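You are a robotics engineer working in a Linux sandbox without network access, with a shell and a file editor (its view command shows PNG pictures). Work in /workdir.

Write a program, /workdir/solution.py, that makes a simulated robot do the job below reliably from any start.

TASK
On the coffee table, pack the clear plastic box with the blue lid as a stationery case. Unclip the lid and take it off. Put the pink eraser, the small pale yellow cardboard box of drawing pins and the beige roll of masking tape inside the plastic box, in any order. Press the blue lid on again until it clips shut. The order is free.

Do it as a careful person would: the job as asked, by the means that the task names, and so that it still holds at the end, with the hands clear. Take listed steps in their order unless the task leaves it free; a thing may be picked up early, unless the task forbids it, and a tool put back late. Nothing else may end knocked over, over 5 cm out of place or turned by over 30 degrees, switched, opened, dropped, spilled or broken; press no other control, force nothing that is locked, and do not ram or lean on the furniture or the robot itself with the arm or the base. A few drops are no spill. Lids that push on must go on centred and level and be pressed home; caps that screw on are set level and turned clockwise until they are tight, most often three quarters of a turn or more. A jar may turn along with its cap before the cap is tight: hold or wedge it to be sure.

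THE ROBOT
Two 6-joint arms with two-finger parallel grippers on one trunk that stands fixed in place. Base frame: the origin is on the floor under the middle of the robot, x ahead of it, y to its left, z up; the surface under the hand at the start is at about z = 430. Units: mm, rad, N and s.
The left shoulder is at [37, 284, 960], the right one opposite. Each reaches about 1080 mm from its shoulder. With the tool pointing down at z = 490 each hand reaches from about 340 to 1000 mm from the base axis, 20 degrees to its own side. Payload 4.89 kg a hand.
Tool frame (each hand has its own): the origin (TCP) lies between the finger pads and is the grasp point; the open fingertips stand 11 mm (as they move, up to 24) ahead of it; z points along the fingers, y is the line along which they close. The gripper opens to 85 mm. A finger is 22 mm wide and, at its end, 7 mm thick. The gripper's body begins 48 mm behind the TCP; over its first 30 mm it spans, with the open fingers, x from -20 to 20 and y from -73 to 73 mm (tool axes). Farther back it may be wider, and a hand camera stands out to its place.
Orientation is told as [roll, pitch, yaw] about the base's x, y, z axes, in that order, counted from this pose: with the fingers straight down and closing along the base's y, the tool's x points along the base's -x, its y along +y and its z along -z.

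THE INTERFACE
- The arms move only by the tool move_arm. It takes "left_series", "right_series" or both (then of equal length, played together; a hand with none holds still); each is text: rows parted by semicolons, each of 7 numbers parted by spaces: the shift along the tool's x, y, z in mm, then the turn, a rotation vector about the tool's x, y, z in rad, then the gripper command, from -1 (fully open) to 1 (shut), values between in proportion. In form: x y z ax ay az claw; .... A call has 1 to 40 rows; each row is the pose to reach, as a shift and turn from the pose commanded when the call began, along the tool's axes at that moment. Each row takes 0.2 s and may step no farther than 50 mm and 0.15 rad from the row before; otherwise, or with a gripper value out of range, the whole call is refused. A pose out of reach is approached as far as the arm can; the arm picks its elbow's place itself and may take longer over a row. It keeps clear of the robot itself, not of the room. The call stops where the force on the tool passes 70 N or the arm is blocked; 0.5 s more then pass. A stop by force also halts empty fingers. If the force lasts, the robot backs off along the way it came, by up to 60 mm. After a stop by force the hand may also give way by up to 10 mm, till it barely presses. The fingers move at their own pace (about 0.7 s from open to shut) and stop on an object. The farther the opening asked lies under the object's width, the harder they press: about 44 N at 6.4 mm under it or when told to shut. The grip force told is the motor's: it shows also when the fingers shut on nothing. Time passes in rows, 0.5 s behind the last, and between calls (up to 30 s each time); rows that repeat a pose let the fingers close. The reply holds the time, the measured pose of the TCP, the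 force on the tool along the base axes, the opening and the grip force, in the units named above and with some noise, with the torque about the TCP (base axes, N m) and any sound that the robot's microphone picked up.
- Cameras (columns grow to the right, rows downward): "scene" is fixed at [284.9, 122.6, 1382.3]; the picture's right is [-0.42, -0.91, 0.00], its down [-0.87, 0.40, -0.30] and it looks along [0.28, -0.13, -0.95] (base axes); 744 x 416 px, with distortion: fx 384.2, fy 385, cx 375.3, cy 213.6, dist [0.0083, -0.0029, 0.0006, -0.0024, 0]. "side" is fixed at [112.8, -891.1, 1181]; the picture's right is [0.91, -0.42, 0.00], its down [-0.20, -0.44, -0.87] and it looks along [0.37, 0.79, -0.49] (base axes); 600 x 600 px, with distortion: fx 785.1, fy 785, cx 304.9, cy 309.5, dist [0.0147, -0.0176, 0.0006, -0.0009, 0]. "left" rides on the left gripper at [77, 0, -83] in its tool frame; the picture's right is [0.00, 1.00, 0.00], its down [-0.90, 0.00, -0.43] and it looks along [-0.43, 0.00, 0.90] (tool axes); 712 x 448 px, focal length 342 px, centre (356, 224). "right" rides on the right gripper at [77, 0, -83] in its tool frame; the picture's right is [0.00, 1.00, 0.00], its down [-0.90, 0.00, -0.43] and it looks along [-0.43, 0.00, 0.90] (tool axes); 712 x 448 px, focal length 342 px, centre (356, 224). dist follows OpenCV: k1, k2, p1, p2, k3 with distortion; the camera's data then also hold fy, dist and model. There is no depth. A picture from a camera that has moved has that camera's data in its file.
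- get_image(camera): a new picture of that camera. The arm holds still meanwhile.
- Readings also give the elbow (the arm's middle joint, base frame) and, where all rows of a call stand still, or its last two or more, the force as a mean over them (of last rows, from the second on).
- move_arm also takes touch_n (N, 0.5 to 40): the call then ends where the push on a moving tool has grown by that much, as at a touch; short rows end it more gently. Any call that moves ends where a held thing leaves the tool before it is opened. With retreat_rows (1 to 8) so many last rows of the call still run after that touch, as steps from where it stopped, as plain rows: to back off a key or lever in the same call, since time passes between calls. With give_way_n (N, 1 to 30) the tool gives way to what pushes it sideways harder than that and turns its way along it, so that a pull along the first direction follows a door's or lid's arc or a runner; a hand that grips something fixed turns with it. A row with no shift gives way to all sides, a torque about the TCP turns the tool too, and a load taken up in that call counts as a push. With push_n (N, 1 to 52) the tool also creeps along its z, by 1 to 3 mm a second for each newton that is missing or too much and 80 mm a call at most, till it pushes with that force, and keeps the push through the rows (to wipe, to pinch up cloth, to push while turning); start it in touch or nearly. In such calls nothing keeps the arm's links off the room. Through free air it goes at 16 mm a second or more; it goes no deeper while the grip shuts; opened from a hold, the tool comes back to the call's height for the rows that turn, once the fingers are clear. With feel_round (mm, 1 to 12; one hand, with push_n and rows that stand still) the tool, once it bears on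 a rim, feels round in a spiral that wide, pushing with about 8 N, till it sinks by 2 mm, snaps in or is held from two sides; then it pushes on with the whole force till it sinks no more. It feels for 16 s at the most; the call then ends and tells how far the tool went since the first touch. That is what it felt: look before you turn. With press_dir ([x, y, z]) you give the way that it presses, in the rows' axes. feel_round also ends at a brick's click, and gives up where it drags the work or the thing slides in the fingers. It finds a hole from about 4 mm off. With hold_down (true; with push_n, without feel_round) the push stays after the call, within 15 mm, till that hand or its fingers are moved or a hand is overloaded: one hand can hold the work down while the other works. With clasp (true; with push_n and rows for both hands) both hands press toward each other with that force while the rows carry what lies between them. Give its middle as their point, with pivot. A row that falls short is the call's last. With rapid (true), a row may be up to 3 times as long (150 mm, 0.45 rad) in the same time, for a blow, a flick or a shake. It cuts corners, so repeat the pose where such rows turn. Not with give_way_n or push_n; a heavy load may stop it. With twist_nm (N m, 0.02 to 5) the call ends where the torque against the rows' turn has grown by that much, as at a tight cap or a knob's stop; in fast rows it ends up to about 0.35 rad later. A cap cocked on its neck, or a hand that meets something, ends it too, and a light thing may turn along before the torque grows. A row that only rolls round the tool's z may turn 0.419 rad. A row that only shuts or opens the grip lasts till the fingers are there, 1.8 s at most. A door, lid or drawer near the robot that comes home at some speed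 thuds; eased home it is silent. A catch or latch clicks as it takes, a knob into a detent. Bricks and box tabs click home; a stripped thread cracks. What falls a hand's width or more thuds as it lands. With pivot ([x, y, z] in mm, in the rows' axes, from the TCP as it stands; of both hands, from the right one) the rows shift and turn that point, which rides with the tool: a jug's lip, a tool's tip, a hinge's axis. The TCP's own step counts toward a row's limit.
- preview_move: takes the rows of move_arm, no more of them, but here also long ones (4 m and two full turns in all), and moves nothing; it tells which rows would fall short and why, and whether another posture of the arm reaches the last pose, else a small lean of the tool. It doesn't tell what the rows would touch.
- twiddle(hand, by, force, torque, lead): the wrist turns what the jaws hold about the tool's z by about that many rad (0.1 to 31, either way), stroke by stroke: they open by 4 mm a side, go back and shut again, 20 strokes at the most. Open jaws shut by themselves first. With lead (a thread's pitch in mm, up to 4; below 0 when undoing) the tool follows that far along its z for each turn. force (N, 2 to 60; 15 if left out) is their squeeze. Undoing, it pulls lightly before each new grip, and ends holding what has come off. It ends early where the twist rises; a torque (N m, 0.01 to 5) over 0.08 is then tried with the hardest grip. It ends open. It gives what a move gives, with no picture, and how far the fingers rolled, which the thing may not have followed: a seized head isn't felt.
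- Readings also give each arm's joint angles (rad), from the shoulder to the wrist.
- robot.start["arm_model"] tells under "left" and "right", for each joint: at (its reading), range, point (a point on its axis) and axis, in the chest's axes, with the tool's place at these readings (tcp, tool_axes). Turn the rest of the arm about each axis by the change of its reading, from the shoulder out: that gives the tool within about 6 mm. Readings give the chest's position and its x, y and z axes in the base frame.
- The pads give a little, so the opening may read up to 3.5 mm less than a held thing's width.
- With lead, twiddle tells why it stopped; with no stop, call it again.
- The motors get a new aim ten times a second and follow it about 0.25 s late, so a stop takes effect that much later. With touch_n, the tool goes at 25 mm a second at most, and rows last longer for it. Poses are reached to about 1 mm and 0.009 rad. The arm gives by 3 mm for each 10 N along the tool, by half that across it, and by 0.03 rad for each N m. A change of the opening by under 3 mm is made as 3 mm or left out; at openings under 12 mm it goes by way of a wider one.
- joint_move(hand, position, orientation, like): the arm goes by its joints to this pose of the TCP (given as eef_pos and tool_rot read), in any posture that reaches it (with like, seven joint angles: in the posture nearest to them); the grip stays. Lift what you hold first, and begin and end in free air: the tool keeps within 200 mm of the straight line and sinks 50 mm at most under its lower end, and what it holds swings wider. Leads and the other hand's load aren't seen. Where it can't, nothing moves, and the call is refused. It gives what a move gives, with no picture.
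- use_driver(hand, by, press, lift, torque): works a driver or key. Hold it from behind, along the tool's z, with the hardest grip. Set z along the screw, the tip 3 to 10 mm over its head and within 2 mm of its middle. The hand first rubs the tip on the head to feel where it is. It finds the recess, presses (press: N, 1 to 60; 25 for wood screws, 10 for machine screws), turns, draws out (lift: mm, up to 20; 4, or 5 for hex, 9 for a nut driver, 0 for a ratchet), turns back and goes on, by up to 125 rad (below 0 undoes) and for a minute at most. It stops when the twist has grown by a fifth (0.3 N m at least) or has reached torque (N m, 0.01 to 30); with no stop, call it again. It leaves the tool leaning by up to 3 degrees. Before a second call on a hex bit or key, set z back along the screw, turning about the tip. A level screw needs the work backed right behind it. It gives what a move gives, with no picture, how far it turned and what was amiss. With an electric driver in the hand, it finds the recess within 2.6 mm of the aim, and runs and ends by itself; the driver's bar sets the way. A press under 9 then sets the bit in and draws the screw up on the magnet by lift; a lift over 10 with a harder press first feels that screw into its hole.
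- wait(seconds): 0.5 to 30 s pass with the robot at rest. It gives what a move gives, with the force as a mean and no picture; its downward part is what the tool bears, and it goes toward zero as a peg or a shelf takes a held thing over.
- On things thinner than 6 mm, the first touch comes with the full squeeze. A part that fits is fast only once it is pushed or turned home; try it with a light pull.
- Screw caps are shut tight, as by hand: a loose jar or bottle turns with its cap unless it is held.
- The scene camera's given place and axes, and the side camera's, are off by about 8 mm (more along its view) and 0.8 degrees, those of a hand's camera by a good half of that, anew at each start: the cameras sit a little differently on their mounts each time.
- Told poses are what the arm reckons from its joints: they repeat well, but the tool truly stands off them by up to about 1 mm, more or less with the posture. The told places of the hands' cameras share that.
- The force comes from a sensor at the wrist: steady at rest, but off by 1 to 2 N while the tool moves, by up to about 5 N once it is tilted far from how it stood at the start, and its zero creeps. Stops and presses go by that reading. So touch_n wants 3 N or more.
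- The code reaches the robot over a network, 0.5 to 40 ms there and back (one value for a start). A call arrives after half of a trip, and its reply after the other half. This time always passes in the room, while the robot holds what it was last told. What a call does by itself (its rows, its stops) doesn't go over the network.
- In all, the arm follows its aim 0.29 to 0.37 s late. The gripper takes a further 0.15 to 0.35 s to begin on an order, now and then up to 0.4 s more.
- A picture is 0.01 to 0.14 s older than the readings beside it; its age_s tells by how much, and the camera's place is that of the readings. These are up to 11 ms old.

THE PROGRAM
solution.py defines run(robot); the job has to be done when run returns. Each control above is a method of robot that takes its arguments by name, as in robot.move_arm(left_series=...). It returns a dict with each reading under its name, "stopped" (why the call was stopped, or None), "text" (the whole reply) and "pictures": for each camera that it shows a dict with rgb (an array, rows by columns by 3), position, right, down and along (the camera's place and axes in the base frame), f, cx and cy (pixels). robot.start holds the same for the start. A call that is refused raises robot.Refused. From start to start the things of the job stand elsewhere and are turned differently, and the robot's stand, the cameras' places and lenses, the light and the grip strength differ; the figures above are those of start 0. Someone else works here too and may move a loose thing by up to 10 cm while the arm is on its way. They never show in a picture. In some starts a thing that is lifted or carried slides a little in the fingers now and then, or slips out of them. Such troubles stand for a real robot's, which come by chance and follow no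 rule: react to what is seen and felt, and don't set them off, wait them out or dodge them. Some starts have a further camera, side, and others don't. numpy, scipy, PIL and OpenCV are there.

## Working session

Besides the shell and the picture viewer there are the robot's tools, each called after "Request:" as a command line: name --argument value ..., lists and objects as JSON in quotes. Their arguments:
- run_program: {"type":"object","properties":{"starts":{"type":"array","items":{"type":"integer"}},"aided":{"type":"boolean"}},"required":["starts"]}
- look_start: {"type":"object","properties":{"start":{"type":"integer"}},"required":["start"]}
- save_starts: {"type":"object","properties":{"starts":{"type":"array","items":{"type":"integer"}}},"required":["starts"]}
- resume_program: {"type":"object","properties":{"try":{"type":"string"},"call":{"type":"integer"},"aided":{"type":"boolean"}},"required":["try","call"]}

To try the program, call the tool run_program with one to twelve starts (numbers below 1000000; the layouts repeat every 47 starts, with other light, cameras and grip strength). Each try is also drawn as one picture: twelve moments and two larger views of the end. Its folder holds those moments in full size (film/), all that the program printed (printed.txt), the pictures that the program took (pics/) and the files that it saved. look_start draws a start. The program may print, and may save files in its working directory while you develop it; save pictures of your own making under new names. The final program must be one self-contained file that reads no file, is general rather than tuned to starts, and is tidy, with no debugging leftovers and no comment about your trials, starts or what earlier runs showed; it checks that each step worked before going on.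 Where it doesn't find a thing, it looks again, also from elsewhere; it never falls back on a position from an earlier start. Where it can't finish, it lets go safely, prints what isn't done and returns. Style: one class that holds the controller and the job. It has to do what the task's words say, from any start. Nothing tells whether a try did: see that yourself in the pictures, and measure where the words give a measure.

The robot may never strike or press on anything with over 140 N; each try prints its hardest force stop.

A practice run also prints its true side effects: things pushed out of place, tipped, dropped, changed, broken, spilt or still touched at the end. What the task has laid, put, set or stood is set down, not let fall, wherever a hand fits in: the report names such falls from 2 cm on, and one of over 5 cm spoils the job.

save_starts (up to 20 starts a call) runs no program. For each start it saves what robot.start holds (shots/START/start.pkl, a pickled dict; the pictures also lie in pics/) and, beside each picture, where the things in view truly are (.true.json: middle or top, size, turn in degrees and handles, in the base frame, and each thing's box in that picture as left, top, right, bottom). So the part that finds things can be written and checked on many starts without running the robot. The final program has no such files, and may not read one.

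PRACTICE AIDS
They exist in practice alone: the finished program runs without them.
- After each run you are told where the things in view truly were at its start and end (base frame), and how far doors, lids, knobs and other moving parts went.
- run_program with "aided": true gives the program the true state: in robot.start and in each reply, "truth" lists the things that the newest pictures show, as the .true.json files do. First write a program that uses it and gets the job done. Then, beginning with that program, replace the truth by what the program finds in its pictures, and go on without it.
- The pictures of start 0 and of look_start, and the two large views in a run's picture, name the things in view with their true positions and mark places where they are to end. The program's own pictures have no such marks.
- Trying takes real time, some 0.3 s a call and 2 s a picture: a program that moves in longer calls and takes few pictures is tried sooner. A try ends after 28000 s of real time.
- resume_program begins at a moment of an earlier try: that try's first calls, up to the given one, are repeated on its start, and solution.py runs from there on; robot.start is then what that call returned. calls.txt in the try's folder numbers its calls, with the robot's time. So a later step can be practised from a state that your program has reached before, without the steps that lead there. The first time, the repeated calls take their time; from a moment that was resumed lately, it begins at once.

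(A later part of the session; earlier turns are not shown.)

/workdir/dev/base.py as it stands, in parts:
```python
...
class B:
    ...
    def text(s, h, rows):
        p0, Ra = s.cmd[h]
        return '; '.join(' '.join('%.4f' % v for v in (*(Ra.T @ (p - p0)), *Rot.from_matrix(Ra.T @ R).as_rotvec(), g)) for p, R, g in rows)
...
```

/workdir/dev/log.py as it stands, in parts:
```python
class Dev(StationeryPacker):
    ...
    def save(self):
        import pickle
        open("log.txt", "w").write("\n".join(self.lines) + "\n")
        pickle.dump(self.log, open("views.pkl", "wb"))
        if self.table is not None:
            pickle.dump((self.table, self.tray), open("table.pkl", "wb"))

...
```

View /workdir/v/m.png

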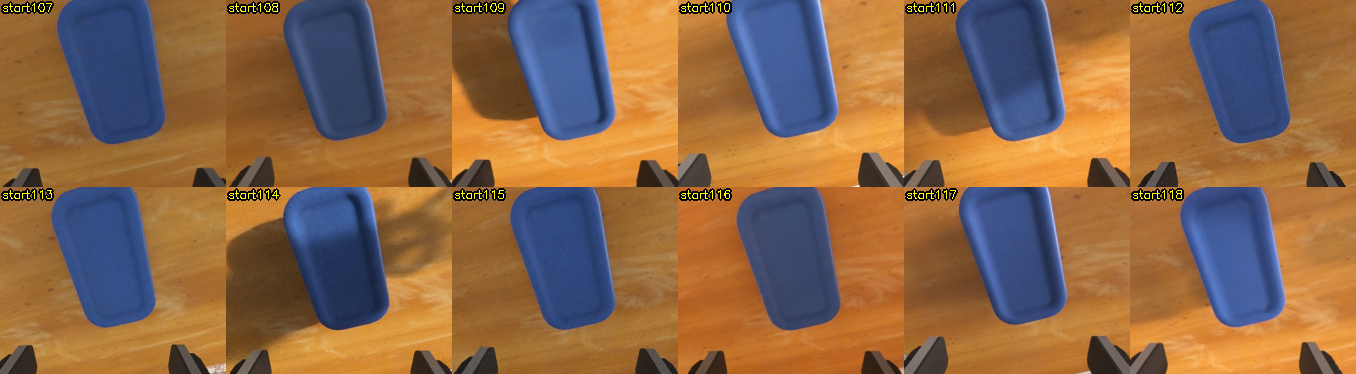

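View /workdir/runs/037_start112/film.png

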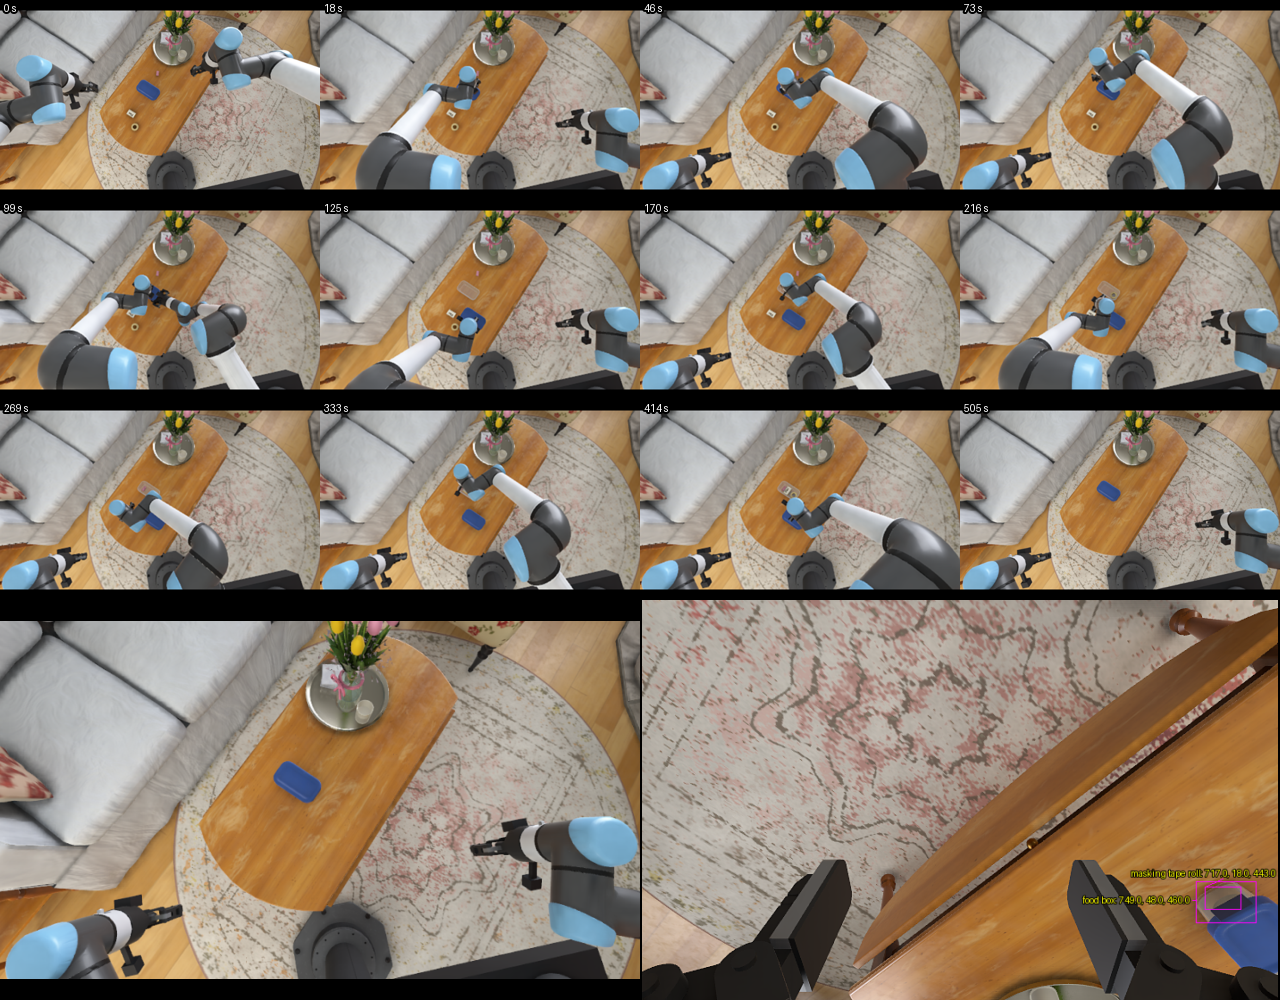

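```bash
cd /workdir && md5sum solution.py && wc -l solution.py && ls runs | tail -15 && cat runs/037_start109/printed.txt | head -60 && ls runs/037_start109/pics | sed -n 1,200p | tr '\n' ' '
```

```text
a3d3d4b4df654705e06e8b27287e6c4d  solution.py
1580 solution.py
036_start97
036_start98
036_start99
037_start107
037_start108
037_start109
037_start110
037_start111
037_start112
037_start113
037_start114
037_start115
037_start116
037_start117
037_start118
Trying again: the box of pins is no longer where it was.
Trying again: the box of pins is no longer where it was.
Trying again: the box of pins has moved.
000_left.json 000_left.png 000_right.json 000_right.png 000_scene.json 000_scene.png 000_side.json 000_side.png 002_scene.json 002_scene.png 004_left.json 004_left.png 006_right.json 006_right.png 013_left.json 013_left.png 018_left.json 018_left.png 023_left.json 023_left.png 028_left.json 028_left.png 031_left.json 031_left.png 035_left.json 035_left.png 042_right.json 042_right.png 047_right.json 047_right.png 052_right.json 052_right.png 055_right.json 055_right.png 059_right.json 059_right.png 063_right.json 063_right.png 066_right.json 066_right.png 070_right.json 070_right.png 074_right.json 074_right.png 083_left.json 083_left.png 086_left.json 086_left.png 102_left.json 102_left.png 111_left.json 111_left.png 116_left.json 116_left.png 119_left.json 119_left.png 126_left.json 126_left.png 136_left.json 136_left.png 151_right.json 151_right.png 154_right.json 154_right.png 161_right.json 161_right.png 170_right.json 170_right.png 173_right.json 173_right.png 176_right.json 176_right.png 180_right.json 180_right.png 183_right.json 183_right.png 189_left.json 189_left.png 192_left.json 192_left.png 195_left.json 195_left.png 200_scene.json 200_scene.png 203_left.json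 203_left.png 206_left.json 206_left.png 211_right.json 211_right.png 214_right.json 214_right.png 216_right.json 216_right.png 221_right.json 221_right.png 224_right.json 224_right.png 231_right.json 231_right.png 240_right.json 240_right.png 243_right.json 243_right.png 247_left.json 247_left.png 251_left.json 251_left.png 258_left.json 258_left.png 273_left.json 273_left.png 278_left.json 278_left.png 282_left.json 282_left.png 285_left.json 285_left.png 298_left.json 298_left.png 
```

```bash
cd /workdir && sed -n 1,420p solution.py
```

```text
"""Packs the eraser, the drawing pins and the masking tape into the clip box and shuts it.

Lengths are in mm, forces in N. A pose is a 4 x 4 matrix in the base frame. Box and lid have
their x along the long side and their origin in the middle of their top.
"""
import collections
import contextlib
import itertools

import cv2
import numpy as np
from scipy.optimize import least_squares
from scipy.spatial.distance import cdist
from scipy.spatial.transform import Rotation

HANDS = ("left", "right")
CAMERAS = ("scene", *HANDS)
OTHER = {"left": "right", "right": "left"}
UP = np.array([0.0, 0.0, 1.0])
TABLE = 430.0
ERASER, PINS, TAPE, BOX, LID = "eraser", "box of pins", "masking tape", "box", "lid"
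SMALL_THINGS = (TAPE, ERASER, PINS)      # in the order of packing
SIZE = {ERASER: (40.0, 20.0, 11.0), PINS: (60.0, 40.0, 20.0), TAPE: (52.0, 52.0, 18.0),
        BOX: (162.0, 90.0, 61.0), LID: (170.0, 98.0, 27.0)}
BOX_TOP = TABLE + SIZE[BOX][2]
BOX_FLOOR = TABLE + 4.0
BOX_END = 70.0           # from the middle of the box's floor to its end wall
LID_OVER_BOX = 7.0       # top of the clipped lid over the box's rim
LID_RIM = 42.8           # from the lid's middle to the middle of its raised long rim
LID_END_RIM = 78.8
LID_TAB = 83.5
LID_RECESS = 4.0
RIM_WIDTH = 12.0
TAB_WIDTH = 3.0
ON_EDGE = 60.0           # lean in degrees at which an overturned lid is taken, and stood on its edge
TALLEST = 45.0           # what stands taller is tipped onto its side before it is packed
TOPPLING = 36.0          # tilt in degrees that makes it tip
TAPE_WALL = 13.5
BOX_WAIST = 78.5         # width of the box where it is held
SLOT = {TAPE: (-14.0, 0.0), ERASER: (48.0, -0.35), PINS: (14.5, 0.0)}   # along the box; the hand's lean
TIP_HEIGHT = {TAPE: 4.0, ERASER: 3.0, PINS: 8.0}      # of the fingertips over the foot of a held thing
LOOK_PAST = 100.0         # the held lid is this far aside while the box is looked at
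OPEN = 85.0
PINCH_OPENING = 40.0
SQUEEZE = 3.0
CARRY_HEIGHTS = (BOX_TOP + 14.0, TABLE + 40.0)      # of a held thing's foot: near the box and elsewhere
TRAVEL_HEIGHT = 580.0
MOST_MOVED = 100.0       # how far someone else may have moved a thing
TRAY_RADIUS = 166.0
HAND_BULGES = [(x, y, z) for x, zs in ((-58, (-80, -120)), (65, (-85,)), (100, (-95, -115)))      # plug and camera
               for y in (-25, 25) for z in zs]
FOREARM_END = 72.0       # how far the forearm stands out beyond the wrist's first axis
MOST_PRESS = 52.0
TRIES = 8

# A colour is log(G/R), doubled, and log(B/G), both less those of the wood, and a tolerance.
WOOD = (-0.37, -0.66)
WOODEN, BLUE, MILKY = (0.0, 0.0, 0.35), (1.38, 1.14, 1.0), (0.44, 0.54, 0.38)
PINK, WHITE, YELLOW = (0.06, 0.76, 0.35), (0.7, 0.6, 0.28), (0.4, -0.4, 0.35)
BEIGE, DEEP_BEIGE = (0.54, 0.32, 0.25), (0.54, 0.22, 0.2)
Look = collections.namedtuple("Look", "size colour top_only", defaults=[False])
LOOKS = {ERASER: [Look(SIZE[ERASER], PINK), Look((40.0, 11.0, 20.0), PINK)],      # the usual way up first
         PINS: [Look(SIZE[PINS], WHITE, True), Look(SIZE[PINS], YELLOW),
                *(Look(size, YELLOW, top_only) for size in ((60.0, 20.0, 40.0), (40.0, 20.0, 60.0))
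                  for top_only in (False, True))],
         TAPE: [Look(SIZE[TAPE], BEIGE, True), Look((52.0, 18.0, 52.0), DEEP_BEIGE)],
         BOX: [Look(SIZE[BOX], MILKY)], LID: [Look(SIZE[LID], BLUE)]}
SAMPLES = 96             # points round an outline
SLIDING = np.array([15.0, 15.0, 0.0, 0.0, 0.0, 0.3])      # how far a guess may be off, in mm and rad
ZOOMING = np.array([15.0, 15.0, 15.0, 0.0, 0.0, 0.3])     # the same for a camera whose seat is not yet known
MOUNT_SLACK = np.array([1.5, 1.5, 3.0, 0.003, 0.003, 0.003])
TUMBLING = np.array([20.0, 20.0, 25.0, 0.4, 0.4, 0.3])
LID_TILTS = [(0, 0, 0), *((x, 0, 0) for x in (-65, -35, 35, 65)), (0, -22, 0), (0, 22, 0)]
IN_PINCH = np.array([8.0, 1.0, 2.0, 0.02, 0.2, 0.02])
SURE, LIKELY = 0.58, 0.4      # the fit asked for anywhere, and where a thing is expected
MAP_MIDDLE, MAP_REACH, MAP_CELL = np.array([750.0, 0.0, TABLE]), 800.0, 4.0


class StepFailed(Exception):
    """A step did not work out; it may be tried again."""


class StationeryPacker:
    """Controller and job."""

    def __init__(self, robot):
        self.robot = robot
        self.failures = StepFailed, robot.Refused
        self.reading = robot.start
        self.aim = {hand: self.tool(hand) for hand in HANDS}
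        self.opening = {hand: OPEN for hand in HANDS}
        self.load = {hand: None for hand in HANDS}
        self.mount = {hand: np.zeros(6) for hand in HANDS}
        self.place = {}
        self.look = {name: looks[0] for name, looks in LOOKS.items()}
        self.packed = set()
        self.tray = None
        self.table = None
        self.calibrated = False
        self.clipped = True
        self.width = {hand: 0.0 for hand in HANDS}
        self.lost = set(SIZE)
        self.blocked = []
        self.tried = []
        self.mislaid = []
        self.grasp = {}
        self.home = None
        self.rest = {hand: self.downward((420.0, side * 420.0, 750.0), np.pi) for hand, side in zip(HANDS, (1, -1))}
        self.resting_arm = {hand: self.beads(self.links(hand, self.rest[hand])) for hand in HANDS}

    # ------------------------------------------------------------------ poses

    @staticmethod
    def pose(position=(0, 0, 0), turn=(0, 0, 0)):
        pose = np.eye(4)
        pose[:3, :3] = cv2.Rodrigues(np.array(turn, float))[0]
        pose[:3, 3] = position
        return pose

    @classmethod
    def flat(cls, x, y, z, yaw):
        return cls.pose((x, y, z), (0, 0, yaw))

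    @classmethod
    def downward(cls, position, yaw=0.0):
        """Fingers straight down, the camera on the side that the yaw points to."""
        return cls.pose(position, (0, 0, yaw)) @ np.diag([1.0, -1.0, -1.0, 1.0])

    @classmethod
    def raised(cls, pose, height):
        return cls.pose(UP * height) @ pose

    @classmethod
    def backed(cls, pose, distance):
        return pose @ cls.pose(-UP * distance)

    @staticmethod
    def apply(pose, points):
        return np.asarray(points, float) @ pose[:3, :3].T + pose[:3, 3]

    @staticmethod
    def yaw(pose):
        return np.arctan2(pose[1, 0], pose[0, 0])

    @staticmethod
    def apart(a, b):
        """Distance and angle between two poses."""
        cosine = (np.trace(a[:3, :3].T @ b[:3, :3]) - 1) / 2
        return np.linalg.norm(a[:3, 3] - b[:3, 3]), np.arccos(np.clip(cosine, -1, 1))

    @staticmethod
    def fingertip(opening):
        """How far the fingertips stand ahead of the TCP."""
        return np.interp(opening, [0, 20, 40, 55, 70, 85], [23.8, 24.1, 22.4, 19.9, 16.2, 11.0])

    # ------------------------------------------------------------------ arm model

    def wrist(self, hand, position, direction):
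        """Wrist centre, the arm plane's forward and normal directions, and joint 5's axis."""
        side = 1.0 if hand == "right" else -1.0
        centre = position - 242.0 * direction
        offset = centre[:2] - (60.0, -420.0 * side)
        pan = np.arctan2(offset[1], offset[0]) - side * np.arcsin(min(1.0, 134.0 / np.hypot(*offset)))
        forward = np.array([np.cos(pan), np.sin(pan), 0.0])
        normal = np.array([-forward[1], forward[0], 0.0])
        axis = np.cross(direction, normal)
        return centre, forward, normal, axis / np.linalg.norm(axis)

    def roll(self, hand, pose):
        """The angle of the last joint."""
        axis = self.wrist(hand, pose[:3, 3], pose[:3, 2])[3]
        return np.arctan2(axis @ pose[:3, 1], -axis @ pose[:3, 0])

    def links(self, hand, pose):
        """The arm as capsules (start, end, radius), or None where the pose is out of reach."""
        side = 1.0 if hand == "right" else -1.0
        upper, fore = 425.0, 392.0
        shoulder = np.array([60.0, -420.0 * side, 960.0])
        centre, forward, normal, axis = self.wrist(hand, pose[:3, 3], pose[:3, 2])
        inner = centre - 100.0 * axis
        out, up = (inner - shoulder) @ forward, inner[2] - shoulder[2]
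        span = np.hypot(out, up)
        if not 230.0 < span < upper + fore - 8.0 or abs(self.roll(hand, pose)) > 2.99:
            return None
        bend = np.arccos((span ** 2 - upper ** 2 - fore ** 2) / (2 * upper * fore))
        lift = np.arctan2(out, up) - np.arctan2(fore * np.sin(bend), upper + fore * np.cos(bend))
        if lift > 1.92 or lift + bend + np.arctan2(axis[2], axis @ forward) > 4.7:
            return None
        elbow = shoulder + upper * (np.sin(lift) * forward + np.cos(lift) * UP) + 7.0 * side * normal
        outer = inner - 127.0 * side * normal
        camera = self.apply(pose, (77.0, 0.0, -90.0))
        palm = self.apply(pose, (0.0, 0.0, -85.0))
        return [(elbow, outer, 45.0), (outer - 25.0 * side * normal, inner, 45.0),
                (inner - 20.0 * axis, centre, 43.0), (centre - 20.0 * pose[:3, 2], palm, 43.0),
                (camera, palm, 25.0), (palm, pose[:3, 3], 35.0)]

    @staticmethod
    def beads(links):
        """Points along the links, and their radii."""
        share = np.linspace(0, 1, 6)[:, None]
        return np.vstack([a + share * (b - a) for a, b, _ in links]), np.repeat([link[2] for link in links], 6)

    def arm_room(self, hand, pose):
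        """Room from the arm to the table, the trunk, the flowers and the resting other arm; -inf out of reach."""
        links = self.links(hand, pose)
        if links is None:
            return -np.inf
        points, radii = self.beads(links)
        other_points, other_radii = self.resting_arm[OTHER[hand]]
        room = (cdist(points, other_points) - other_radii).min(axis=1) - 25.0
        room = np.minimum(room, points[:, 0] - np.interp(points[:, 2], [620, 740], [110, 170]))
        if self.tray is not None:
            spread = np.interp(points[:, 2] - TABLE, [90, 130, 190, 370], [150, 95, 95, 158])
            beside = np.linalg.norm(points[:, :2] - self.tray, axis=1) - spread
            room = np.minimum(room, np.maximum(beside, points[:, 2] - TABLE - 495))
        return float(min(np.min(room - radii), links[0][1][2] - FOREARM_END - TABLE))

    def room_along(self, hand, poses):
        return min(self.arm_room(hand, pose) for pose in poses)

    def room_to_work(self, hand, pose):
        """The arm's room at the pose and on the way from it up to the height of travel."""
        stops = [pose, self.backed(pose, 45.0)]
        stops += [self.raised(stop, max(0.0, TRAVEL_HEIGHT - stop[2, 3])) for stop in stops]
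        return self.room_along(hand, stops)

    def finger(self, opening):
        """Points round the finger on the side of the tool's y, with its links."""
        half = opening / 2
        sections = [(0, 11, half, half + 8), (18, 11, half, half + 10), (30, 14, half, half + 16),
                    (40, 19, half, half + 27), (48, 19, half, half + 32), (62, 20, min(half, 30), max(half + 32, 62))]
        return np.array([(i * x, y, self.fingertip(opening) - back)
                         for back, x, *ys in sections for i in (-1, 0, 1) for y in ys])

    def gripper_room(self, pose, opening, ignore=()):
        """Room from the gripper to the things, and from its bulges to the table."""
        finger = self.finger(opening)
        palm = [(x, 0.0, self.fingertip(opening) - 62) for x in (-20, 20)]
        points = self.apply(pose, np.vstack([finger, finger * (1, -1, 1), palm, HAND_BULGES]))
        return min(self.room_for(points, ignore), self.apply(pose, HAND_BULGES)[:, 2].min() - TABLE - 5.0)

    @staticmethod
    def beside(name, size, points):
        """How far points, given in the thing's frame, lie outside its footprint."""
        length, width, _ = size
        radius = 26.0 if name in (BOX, LID) or length == width else 0.0
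        over = np.abs(points[..., :2]) - (length / 2 - radius, width / 2 - radius)
        return np.linalg.norm(np.maximum(over, 0), axis=-1) + np.minimum(over.max(axis=-1), 0) - radius

    def outside(self, name, points):
        """How far points lie outside the footprint of the box or the lid where it now is."""
        return self.beside(name, SIZE[name], self.apply(np.linalg.inv(self.place[name]), points))

    def distance(self, name, place, points):
        """Least distance from the points to a thing at that place, or to the space under it."""
        size, local = self.look[name].size, self.apply(np.linalg.inv(place), points)
        above = local[:, 2] if place[2, 2] > 0 else -local[:, 2] - size[2]
        return np.maximum(self.beside(name, size, local), above).min()

    def room_for(self, points, ignore=()):
        """Least distance from the points to the things on the table."""
        absent = (*ignore, *self.packed, *self.lost, *self.load.values())
        rooms = [self.distance(name, place, points) for name, place in self.place.items() if name not in absent]
        if self.tray is not None:
            beside = np.linalg.norm(points[:, :2] - self.tray, axis=1) - TRAY_RADIUS
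            rooms.append(np.maximum(beside, points[:, 2] - TABLE - 23.0).min())
        return min(rooms, default=np.inf)

    def too_tall(self, name):
        return name in SMALL_THINGS and self.look[name].size[2] > TALLEST

    def is_round(self, name):
        return name == TAPE and self.look[TAPE].size == SIZE[TAPE]

    # ------------------------------------------------------------------ motion

    def tool(self, hand):
        """The measured pose of the TCP."""
        turn = Rotation.from_euler("xyz", self.reading[hand + "_tool_rot"]).as_rotvec()
        return self.pose(self.reading[hand + "_eef_pos"], turn) @ np.diag([-1.0, 1.0, -1.0, 1.0])

    def force(self, hand):
        return np.array(self.reading[hand + "_wrist_force"], float)

    def gap(self, hand):
        return self.reading[hand + "_finger_gap"]

    def note(self, reply):
        """Keeps the readings; the lid's clips are heard when they let go and when they take."""
        self.reading = reply
        for line in reply["text"].splitlines():
            if line.startswith("heard") and ("pop" in line or "snap" in line):
                self.clipped = line.rfind("snap") > line.rfind("pop")

    def play(self, hand, poses, opening=None, loaded=False, **options):
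        """Sends the poses as rows; False where the arm was stopped on the way.

        With loaded, the tool is expected to stand off its aim because it pushes or pulls.
        """
        if opening is not None:
            self.opening[hand] = float(np.clip(opening, 0, OPEN))
        claw = 1 - 2 * self.opening[hand] / OPEN
        poses = list(poses)
        while poses:
            origin = self.aim[hand]
            batch = list(itertools.takewhile(lambda pose: self.apart(origin, pose)[1] < 2.0, poses[:40]))
            poses = poses[len(batch):]
            rows = []
            for pose in batch:
                step = np.linalg.inv(origin) @ pose
                row = (*step[:3, 3], *Rotation.from_matrix(step[:3, :3]).as_rotvec(), claw)
                rows.append(" ".join(f"{value:.4f}" for value in row))
            self.note(self.robot.move_arm(**{hand + "_series": "; ".join(rows)}, **options))
            distance, angle = self.apart(self.tool(hand), batch[-1])
            astray = not loaded and (distance > 2.0 or angle > 0.02)
            self.aim[hand] = self.tool(hand) if self.reading["stopped"] or astray else batch[-1]
            if self.reading["stopped"] or (astray and (distance > 30 or angle > 0.12)):
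                return False
        return True

    def straight(self, start, goal, step):
        """Poses on the straight way from start to goal."""
        distance, angle = self.apart(start, goal)
        count = max(1, int(np.ceil(max(distance / step, angle / min(0.13, step / 150)))))
        turn = Rotation.from_matrix(goal[:3, :3] @ start[:3, :3].T).as_rotvec()
        poses = []
        for share in np.linspace(0, 1, count + 1)[1:]:
            pose = self.pose(turn=turn * share) @ start
            pose[:3, 3] = start[:3, 3] + share * (goal[:3, 3] - start[:3, 3])
            poses.append(pose)
        return poses

    def line(self, hand, *goals, step=30.0, **options):
        poses = [self.aim[hand]]
        for goal in goals:
            poses += self.straight(poses[-1], goal, step)
        return self.play(hand, poses[1:], **options)

    def guarded(self, hand, goal, touch=4.0, step=5.0):
        """Moves slowly till the goal or a touch; returns the distance that is left."""
        self.line(hand, goal, step=step, touch_n=touch)
        return self.apart(self.tool(hand), goal)[0] if self.reading["stopped"] else 0.0

    def back_off(self, hand, distance):
        """Draws the hand back along its fingers; beyond the first 45 mm only where the arm has room."""
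        goal = self.backed(self.tool(hand), distance)
        self.line(hand, goal if self.arm_room(hand, goal) > 0 else self.backed(self.tool(hand), 45.0), step=15.0)

    def straighten(self, hand):
        """Points the fingers straight down, a little higher up, which frees an arm that leans too far."""
        goal = self.downward(self.tool(hand)[:3, 3] + 30.0 * UP, self.yaw(self.tool(hand)))
        if self.arm_room(hand, goal) > 0:
            self.line(hand, goal)

    def sweep(self, hand, start, goal, step):
        """Poses from start to goal that turn the last joint the way round that it can go."""
        rolls = self.roll(hand, start), self.roll(hand, goal)
        tilt = np.arccos(np.clip(start[:3, 2] @ goal[:3, 2], -1, 1))
        count = max(1, int(max(self.apart(start, goal)[0] / step, abs(rolls[1] - rolls[0]) / 0.13, tilt / 0.1)))
        while True:
            poses = [start]
            for share in np.linspace(0, 1, count + 1)[1:]:
                position = start[:3, 3] + share * (goal[:3, 3] - start[:3, 3])
                z = start[:3, 2] + share * (goal[:3, 2] - start[:3, 2])
                z /= np.linalg.norm(z)
                x = -self.wrist(hand, position, z)[3]
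                pose = self.pose(position)
                pose[:3, :3] = np.column_stack([x, np.cross(z, x), z])
                poses.append(pose @ self.pose(turn=UP * (rolls[0] + share * (rolls[1] - rolls[0]))))
            steps = np.array([self.apart(a, b) for a, b in zip(poses, poses[1:])])
            excess = max(steps[:, 0].max() / step, steps[:, 1].max() / 0.14)
            if excess <= 1:
                return poses[1:]
            count = max(count + 1, int(count * excess))

    def route(self, hand, first, last, step):
        """The most direct way that keeps the arm clear of the flowers and the other arm."""
        wanted = min(20.0, self.arm_room(hand, first) - 3, self.arm_room(hand, last) - 3)
        best, best_room = None, -np.inf
        for pull in (0, 30, 60, 130, 220):
            stops = [first, last]
            if pull:
                away = np.append(np.array([300.0, 0.0]) - (first[:2, 3] + last[:2, 3]) / 2, 0)
                detour = self.pose(pull * away / np.linalg.norm(away))
                stops[1:1] = [pose for pose in (detour @ first, detour @ last) if self.links(hand, pose)]
            way = [pose for a, b in zip(stops, stops[1:]) for pose in self.sweep(hand, a, b, step)]
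            room = self.room_along(hand, way)
            if best is None or room > best_room:
                best, best_room = way, room
            if room >= wanted:
                break
        return best

    def travel(self, hand, goal, opening=None):
        """Takes an empty hand to the goal, over the things on the table."""
        start, step = self.aim[hand], 48.0
        distance, angle = self.apart(start, goal)
        height = 0.0 if distance < 40 and angle < 0.5 else TRAVEL_HEIGHT
        first, last = (self.raised(pose, max(0.0, height - pose[2, 3])) for pose in (start, goal))
        way = self.straight(start, first, step) + self.route(hand, first, last, step) + self.straight(last, goal, step)
        if not self.play(hand, way, opening):
            raise StepFailed(f"the {hand} arm was stopped on its way")

    def park(self, hand):
        """Takes the hand out of the other's way."""
        if self.apart(self.aim[hand], self.rest[hand])[0] > 20:
            self.travel(hand, self.rest[hand])

    def take_turn(self, hand):
        if self.load[OTHER[hand]] is None:
            self.park(OTHER[hand])

    def set_jaws(self, hand, opening):
        self.play(hand, [self.aim[hand]] * 3, opening)

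    # ------------------------------------------------------------------ pictures

    def view_of(self, camera, picture):
        """A picture as tints relative to the table's wood, with its camera; the fingers are blanked."""
        lens = np.array([[picture["f"], 0, picture["cx"] - 0.5],
```

```bash
cd /workdir && python3 - <<'E'
from PIL import Image, ImageDraw
import glob,os
names=['000_scene','002_scene','004_left','170_right','173_right','176_right','180_right','183_right','189_left','192_left','195_left','200_scene','203_left','206_left','211_right','214_right','216_right','221_right','224_right','231_right']
W,H=400,250
sheet=Image.new('RGB',(W*4,H*5))
for i,n in enumerate(names):
    im=Image.open(f'runs/037_start109/pics/{n}.png').convert('RGB').resize((W,H))
    ImageDraw.Draw(im).text((4,4),n,fill=(255,0,0))
    sheet.paste(im,((i%4)*W,(i//4)*H))
sheet.save('/tmp/s109.png')
E
ls runs/037_start109; sed -n 160,235p runs/037_start109/calls.txt | cut -c1-140
```

```text
calls.txt
film
film.png
pics
printed.txt
solution.py
160 257.8 s wait
161 257.9 s get_image
162 260.3 s move_arm
163 261.3 s wait
164 261.3 s get_image
165 266.0 s move_arm
166 268.7 s move_arm
167 269.7 s wait
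168 269.7 s get_image
169 272.8 s move_arm
170 273.8 s wait
171 273.9 s get_image
172 276.2 s move_arm
173 277.3 s wait
174 277.3 s get_image
175 281.2 s move_arm
176 284.7 s move_arm
177 285.8 s wait
178 285.8 s get_image
179 287.6 s move_arm
180 288.6 s wait
181 288.6 s get_image
182 289.9 s wait
183 289.9 s get_image
184 292.0 s move_arm
185 293.1 s move_arm
186 294.9 s move_arm
187 295.9 s wait
188 295.9 s get_image
189 297.8 s move_arm
190 298.8 s wait
191 298.8 s get_image
192 300.1 s move_arm
193 302.2 s move_arm
194 303.9 s move_arm
195 308.4 s move_arm
196 309.5 s wait
197 309.5 s get_image
198 310.7 s move_arm
199 311.6 s move_arm
200 315.7 s move_arm
201 317.4 s move_arm
202 319.3 s move_arm
203 320.6 s move_arm
204 321.6 s wait
205 321.7 s get_image
206 323.6 s move_arm
207 324.7 s wait
208 324.7 s get_image
209 328.6 s move_arm
210 332.5 s move_arm
211 333.5 s wait
212 333.5 s get_image
213 335.1 s move_arm
214 336.1 s wait
215 336.1 s get_image
216 337.8 s move_arm
217 340.4 s move_arm
218 341.5 s move_arm
219 343.4 s move_arm
220 345.5 s move_arm
221 346.5 s wait
222 346.5 s get_image
223 347.8 s move_arm
224 349.9 s move_arm
225 351.0 s move_arm
226 353.1 s move_arm
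227 355.2 s move_arm
228 357.5 s move_arm
229 359.2 s move_arm
230 360.9 s move_arm
231 363.0 s move_arm
232 364.9 s move_arm
233 366.6 s move_arm
234 369.1 s move_arm
235 370.1 s wait
```

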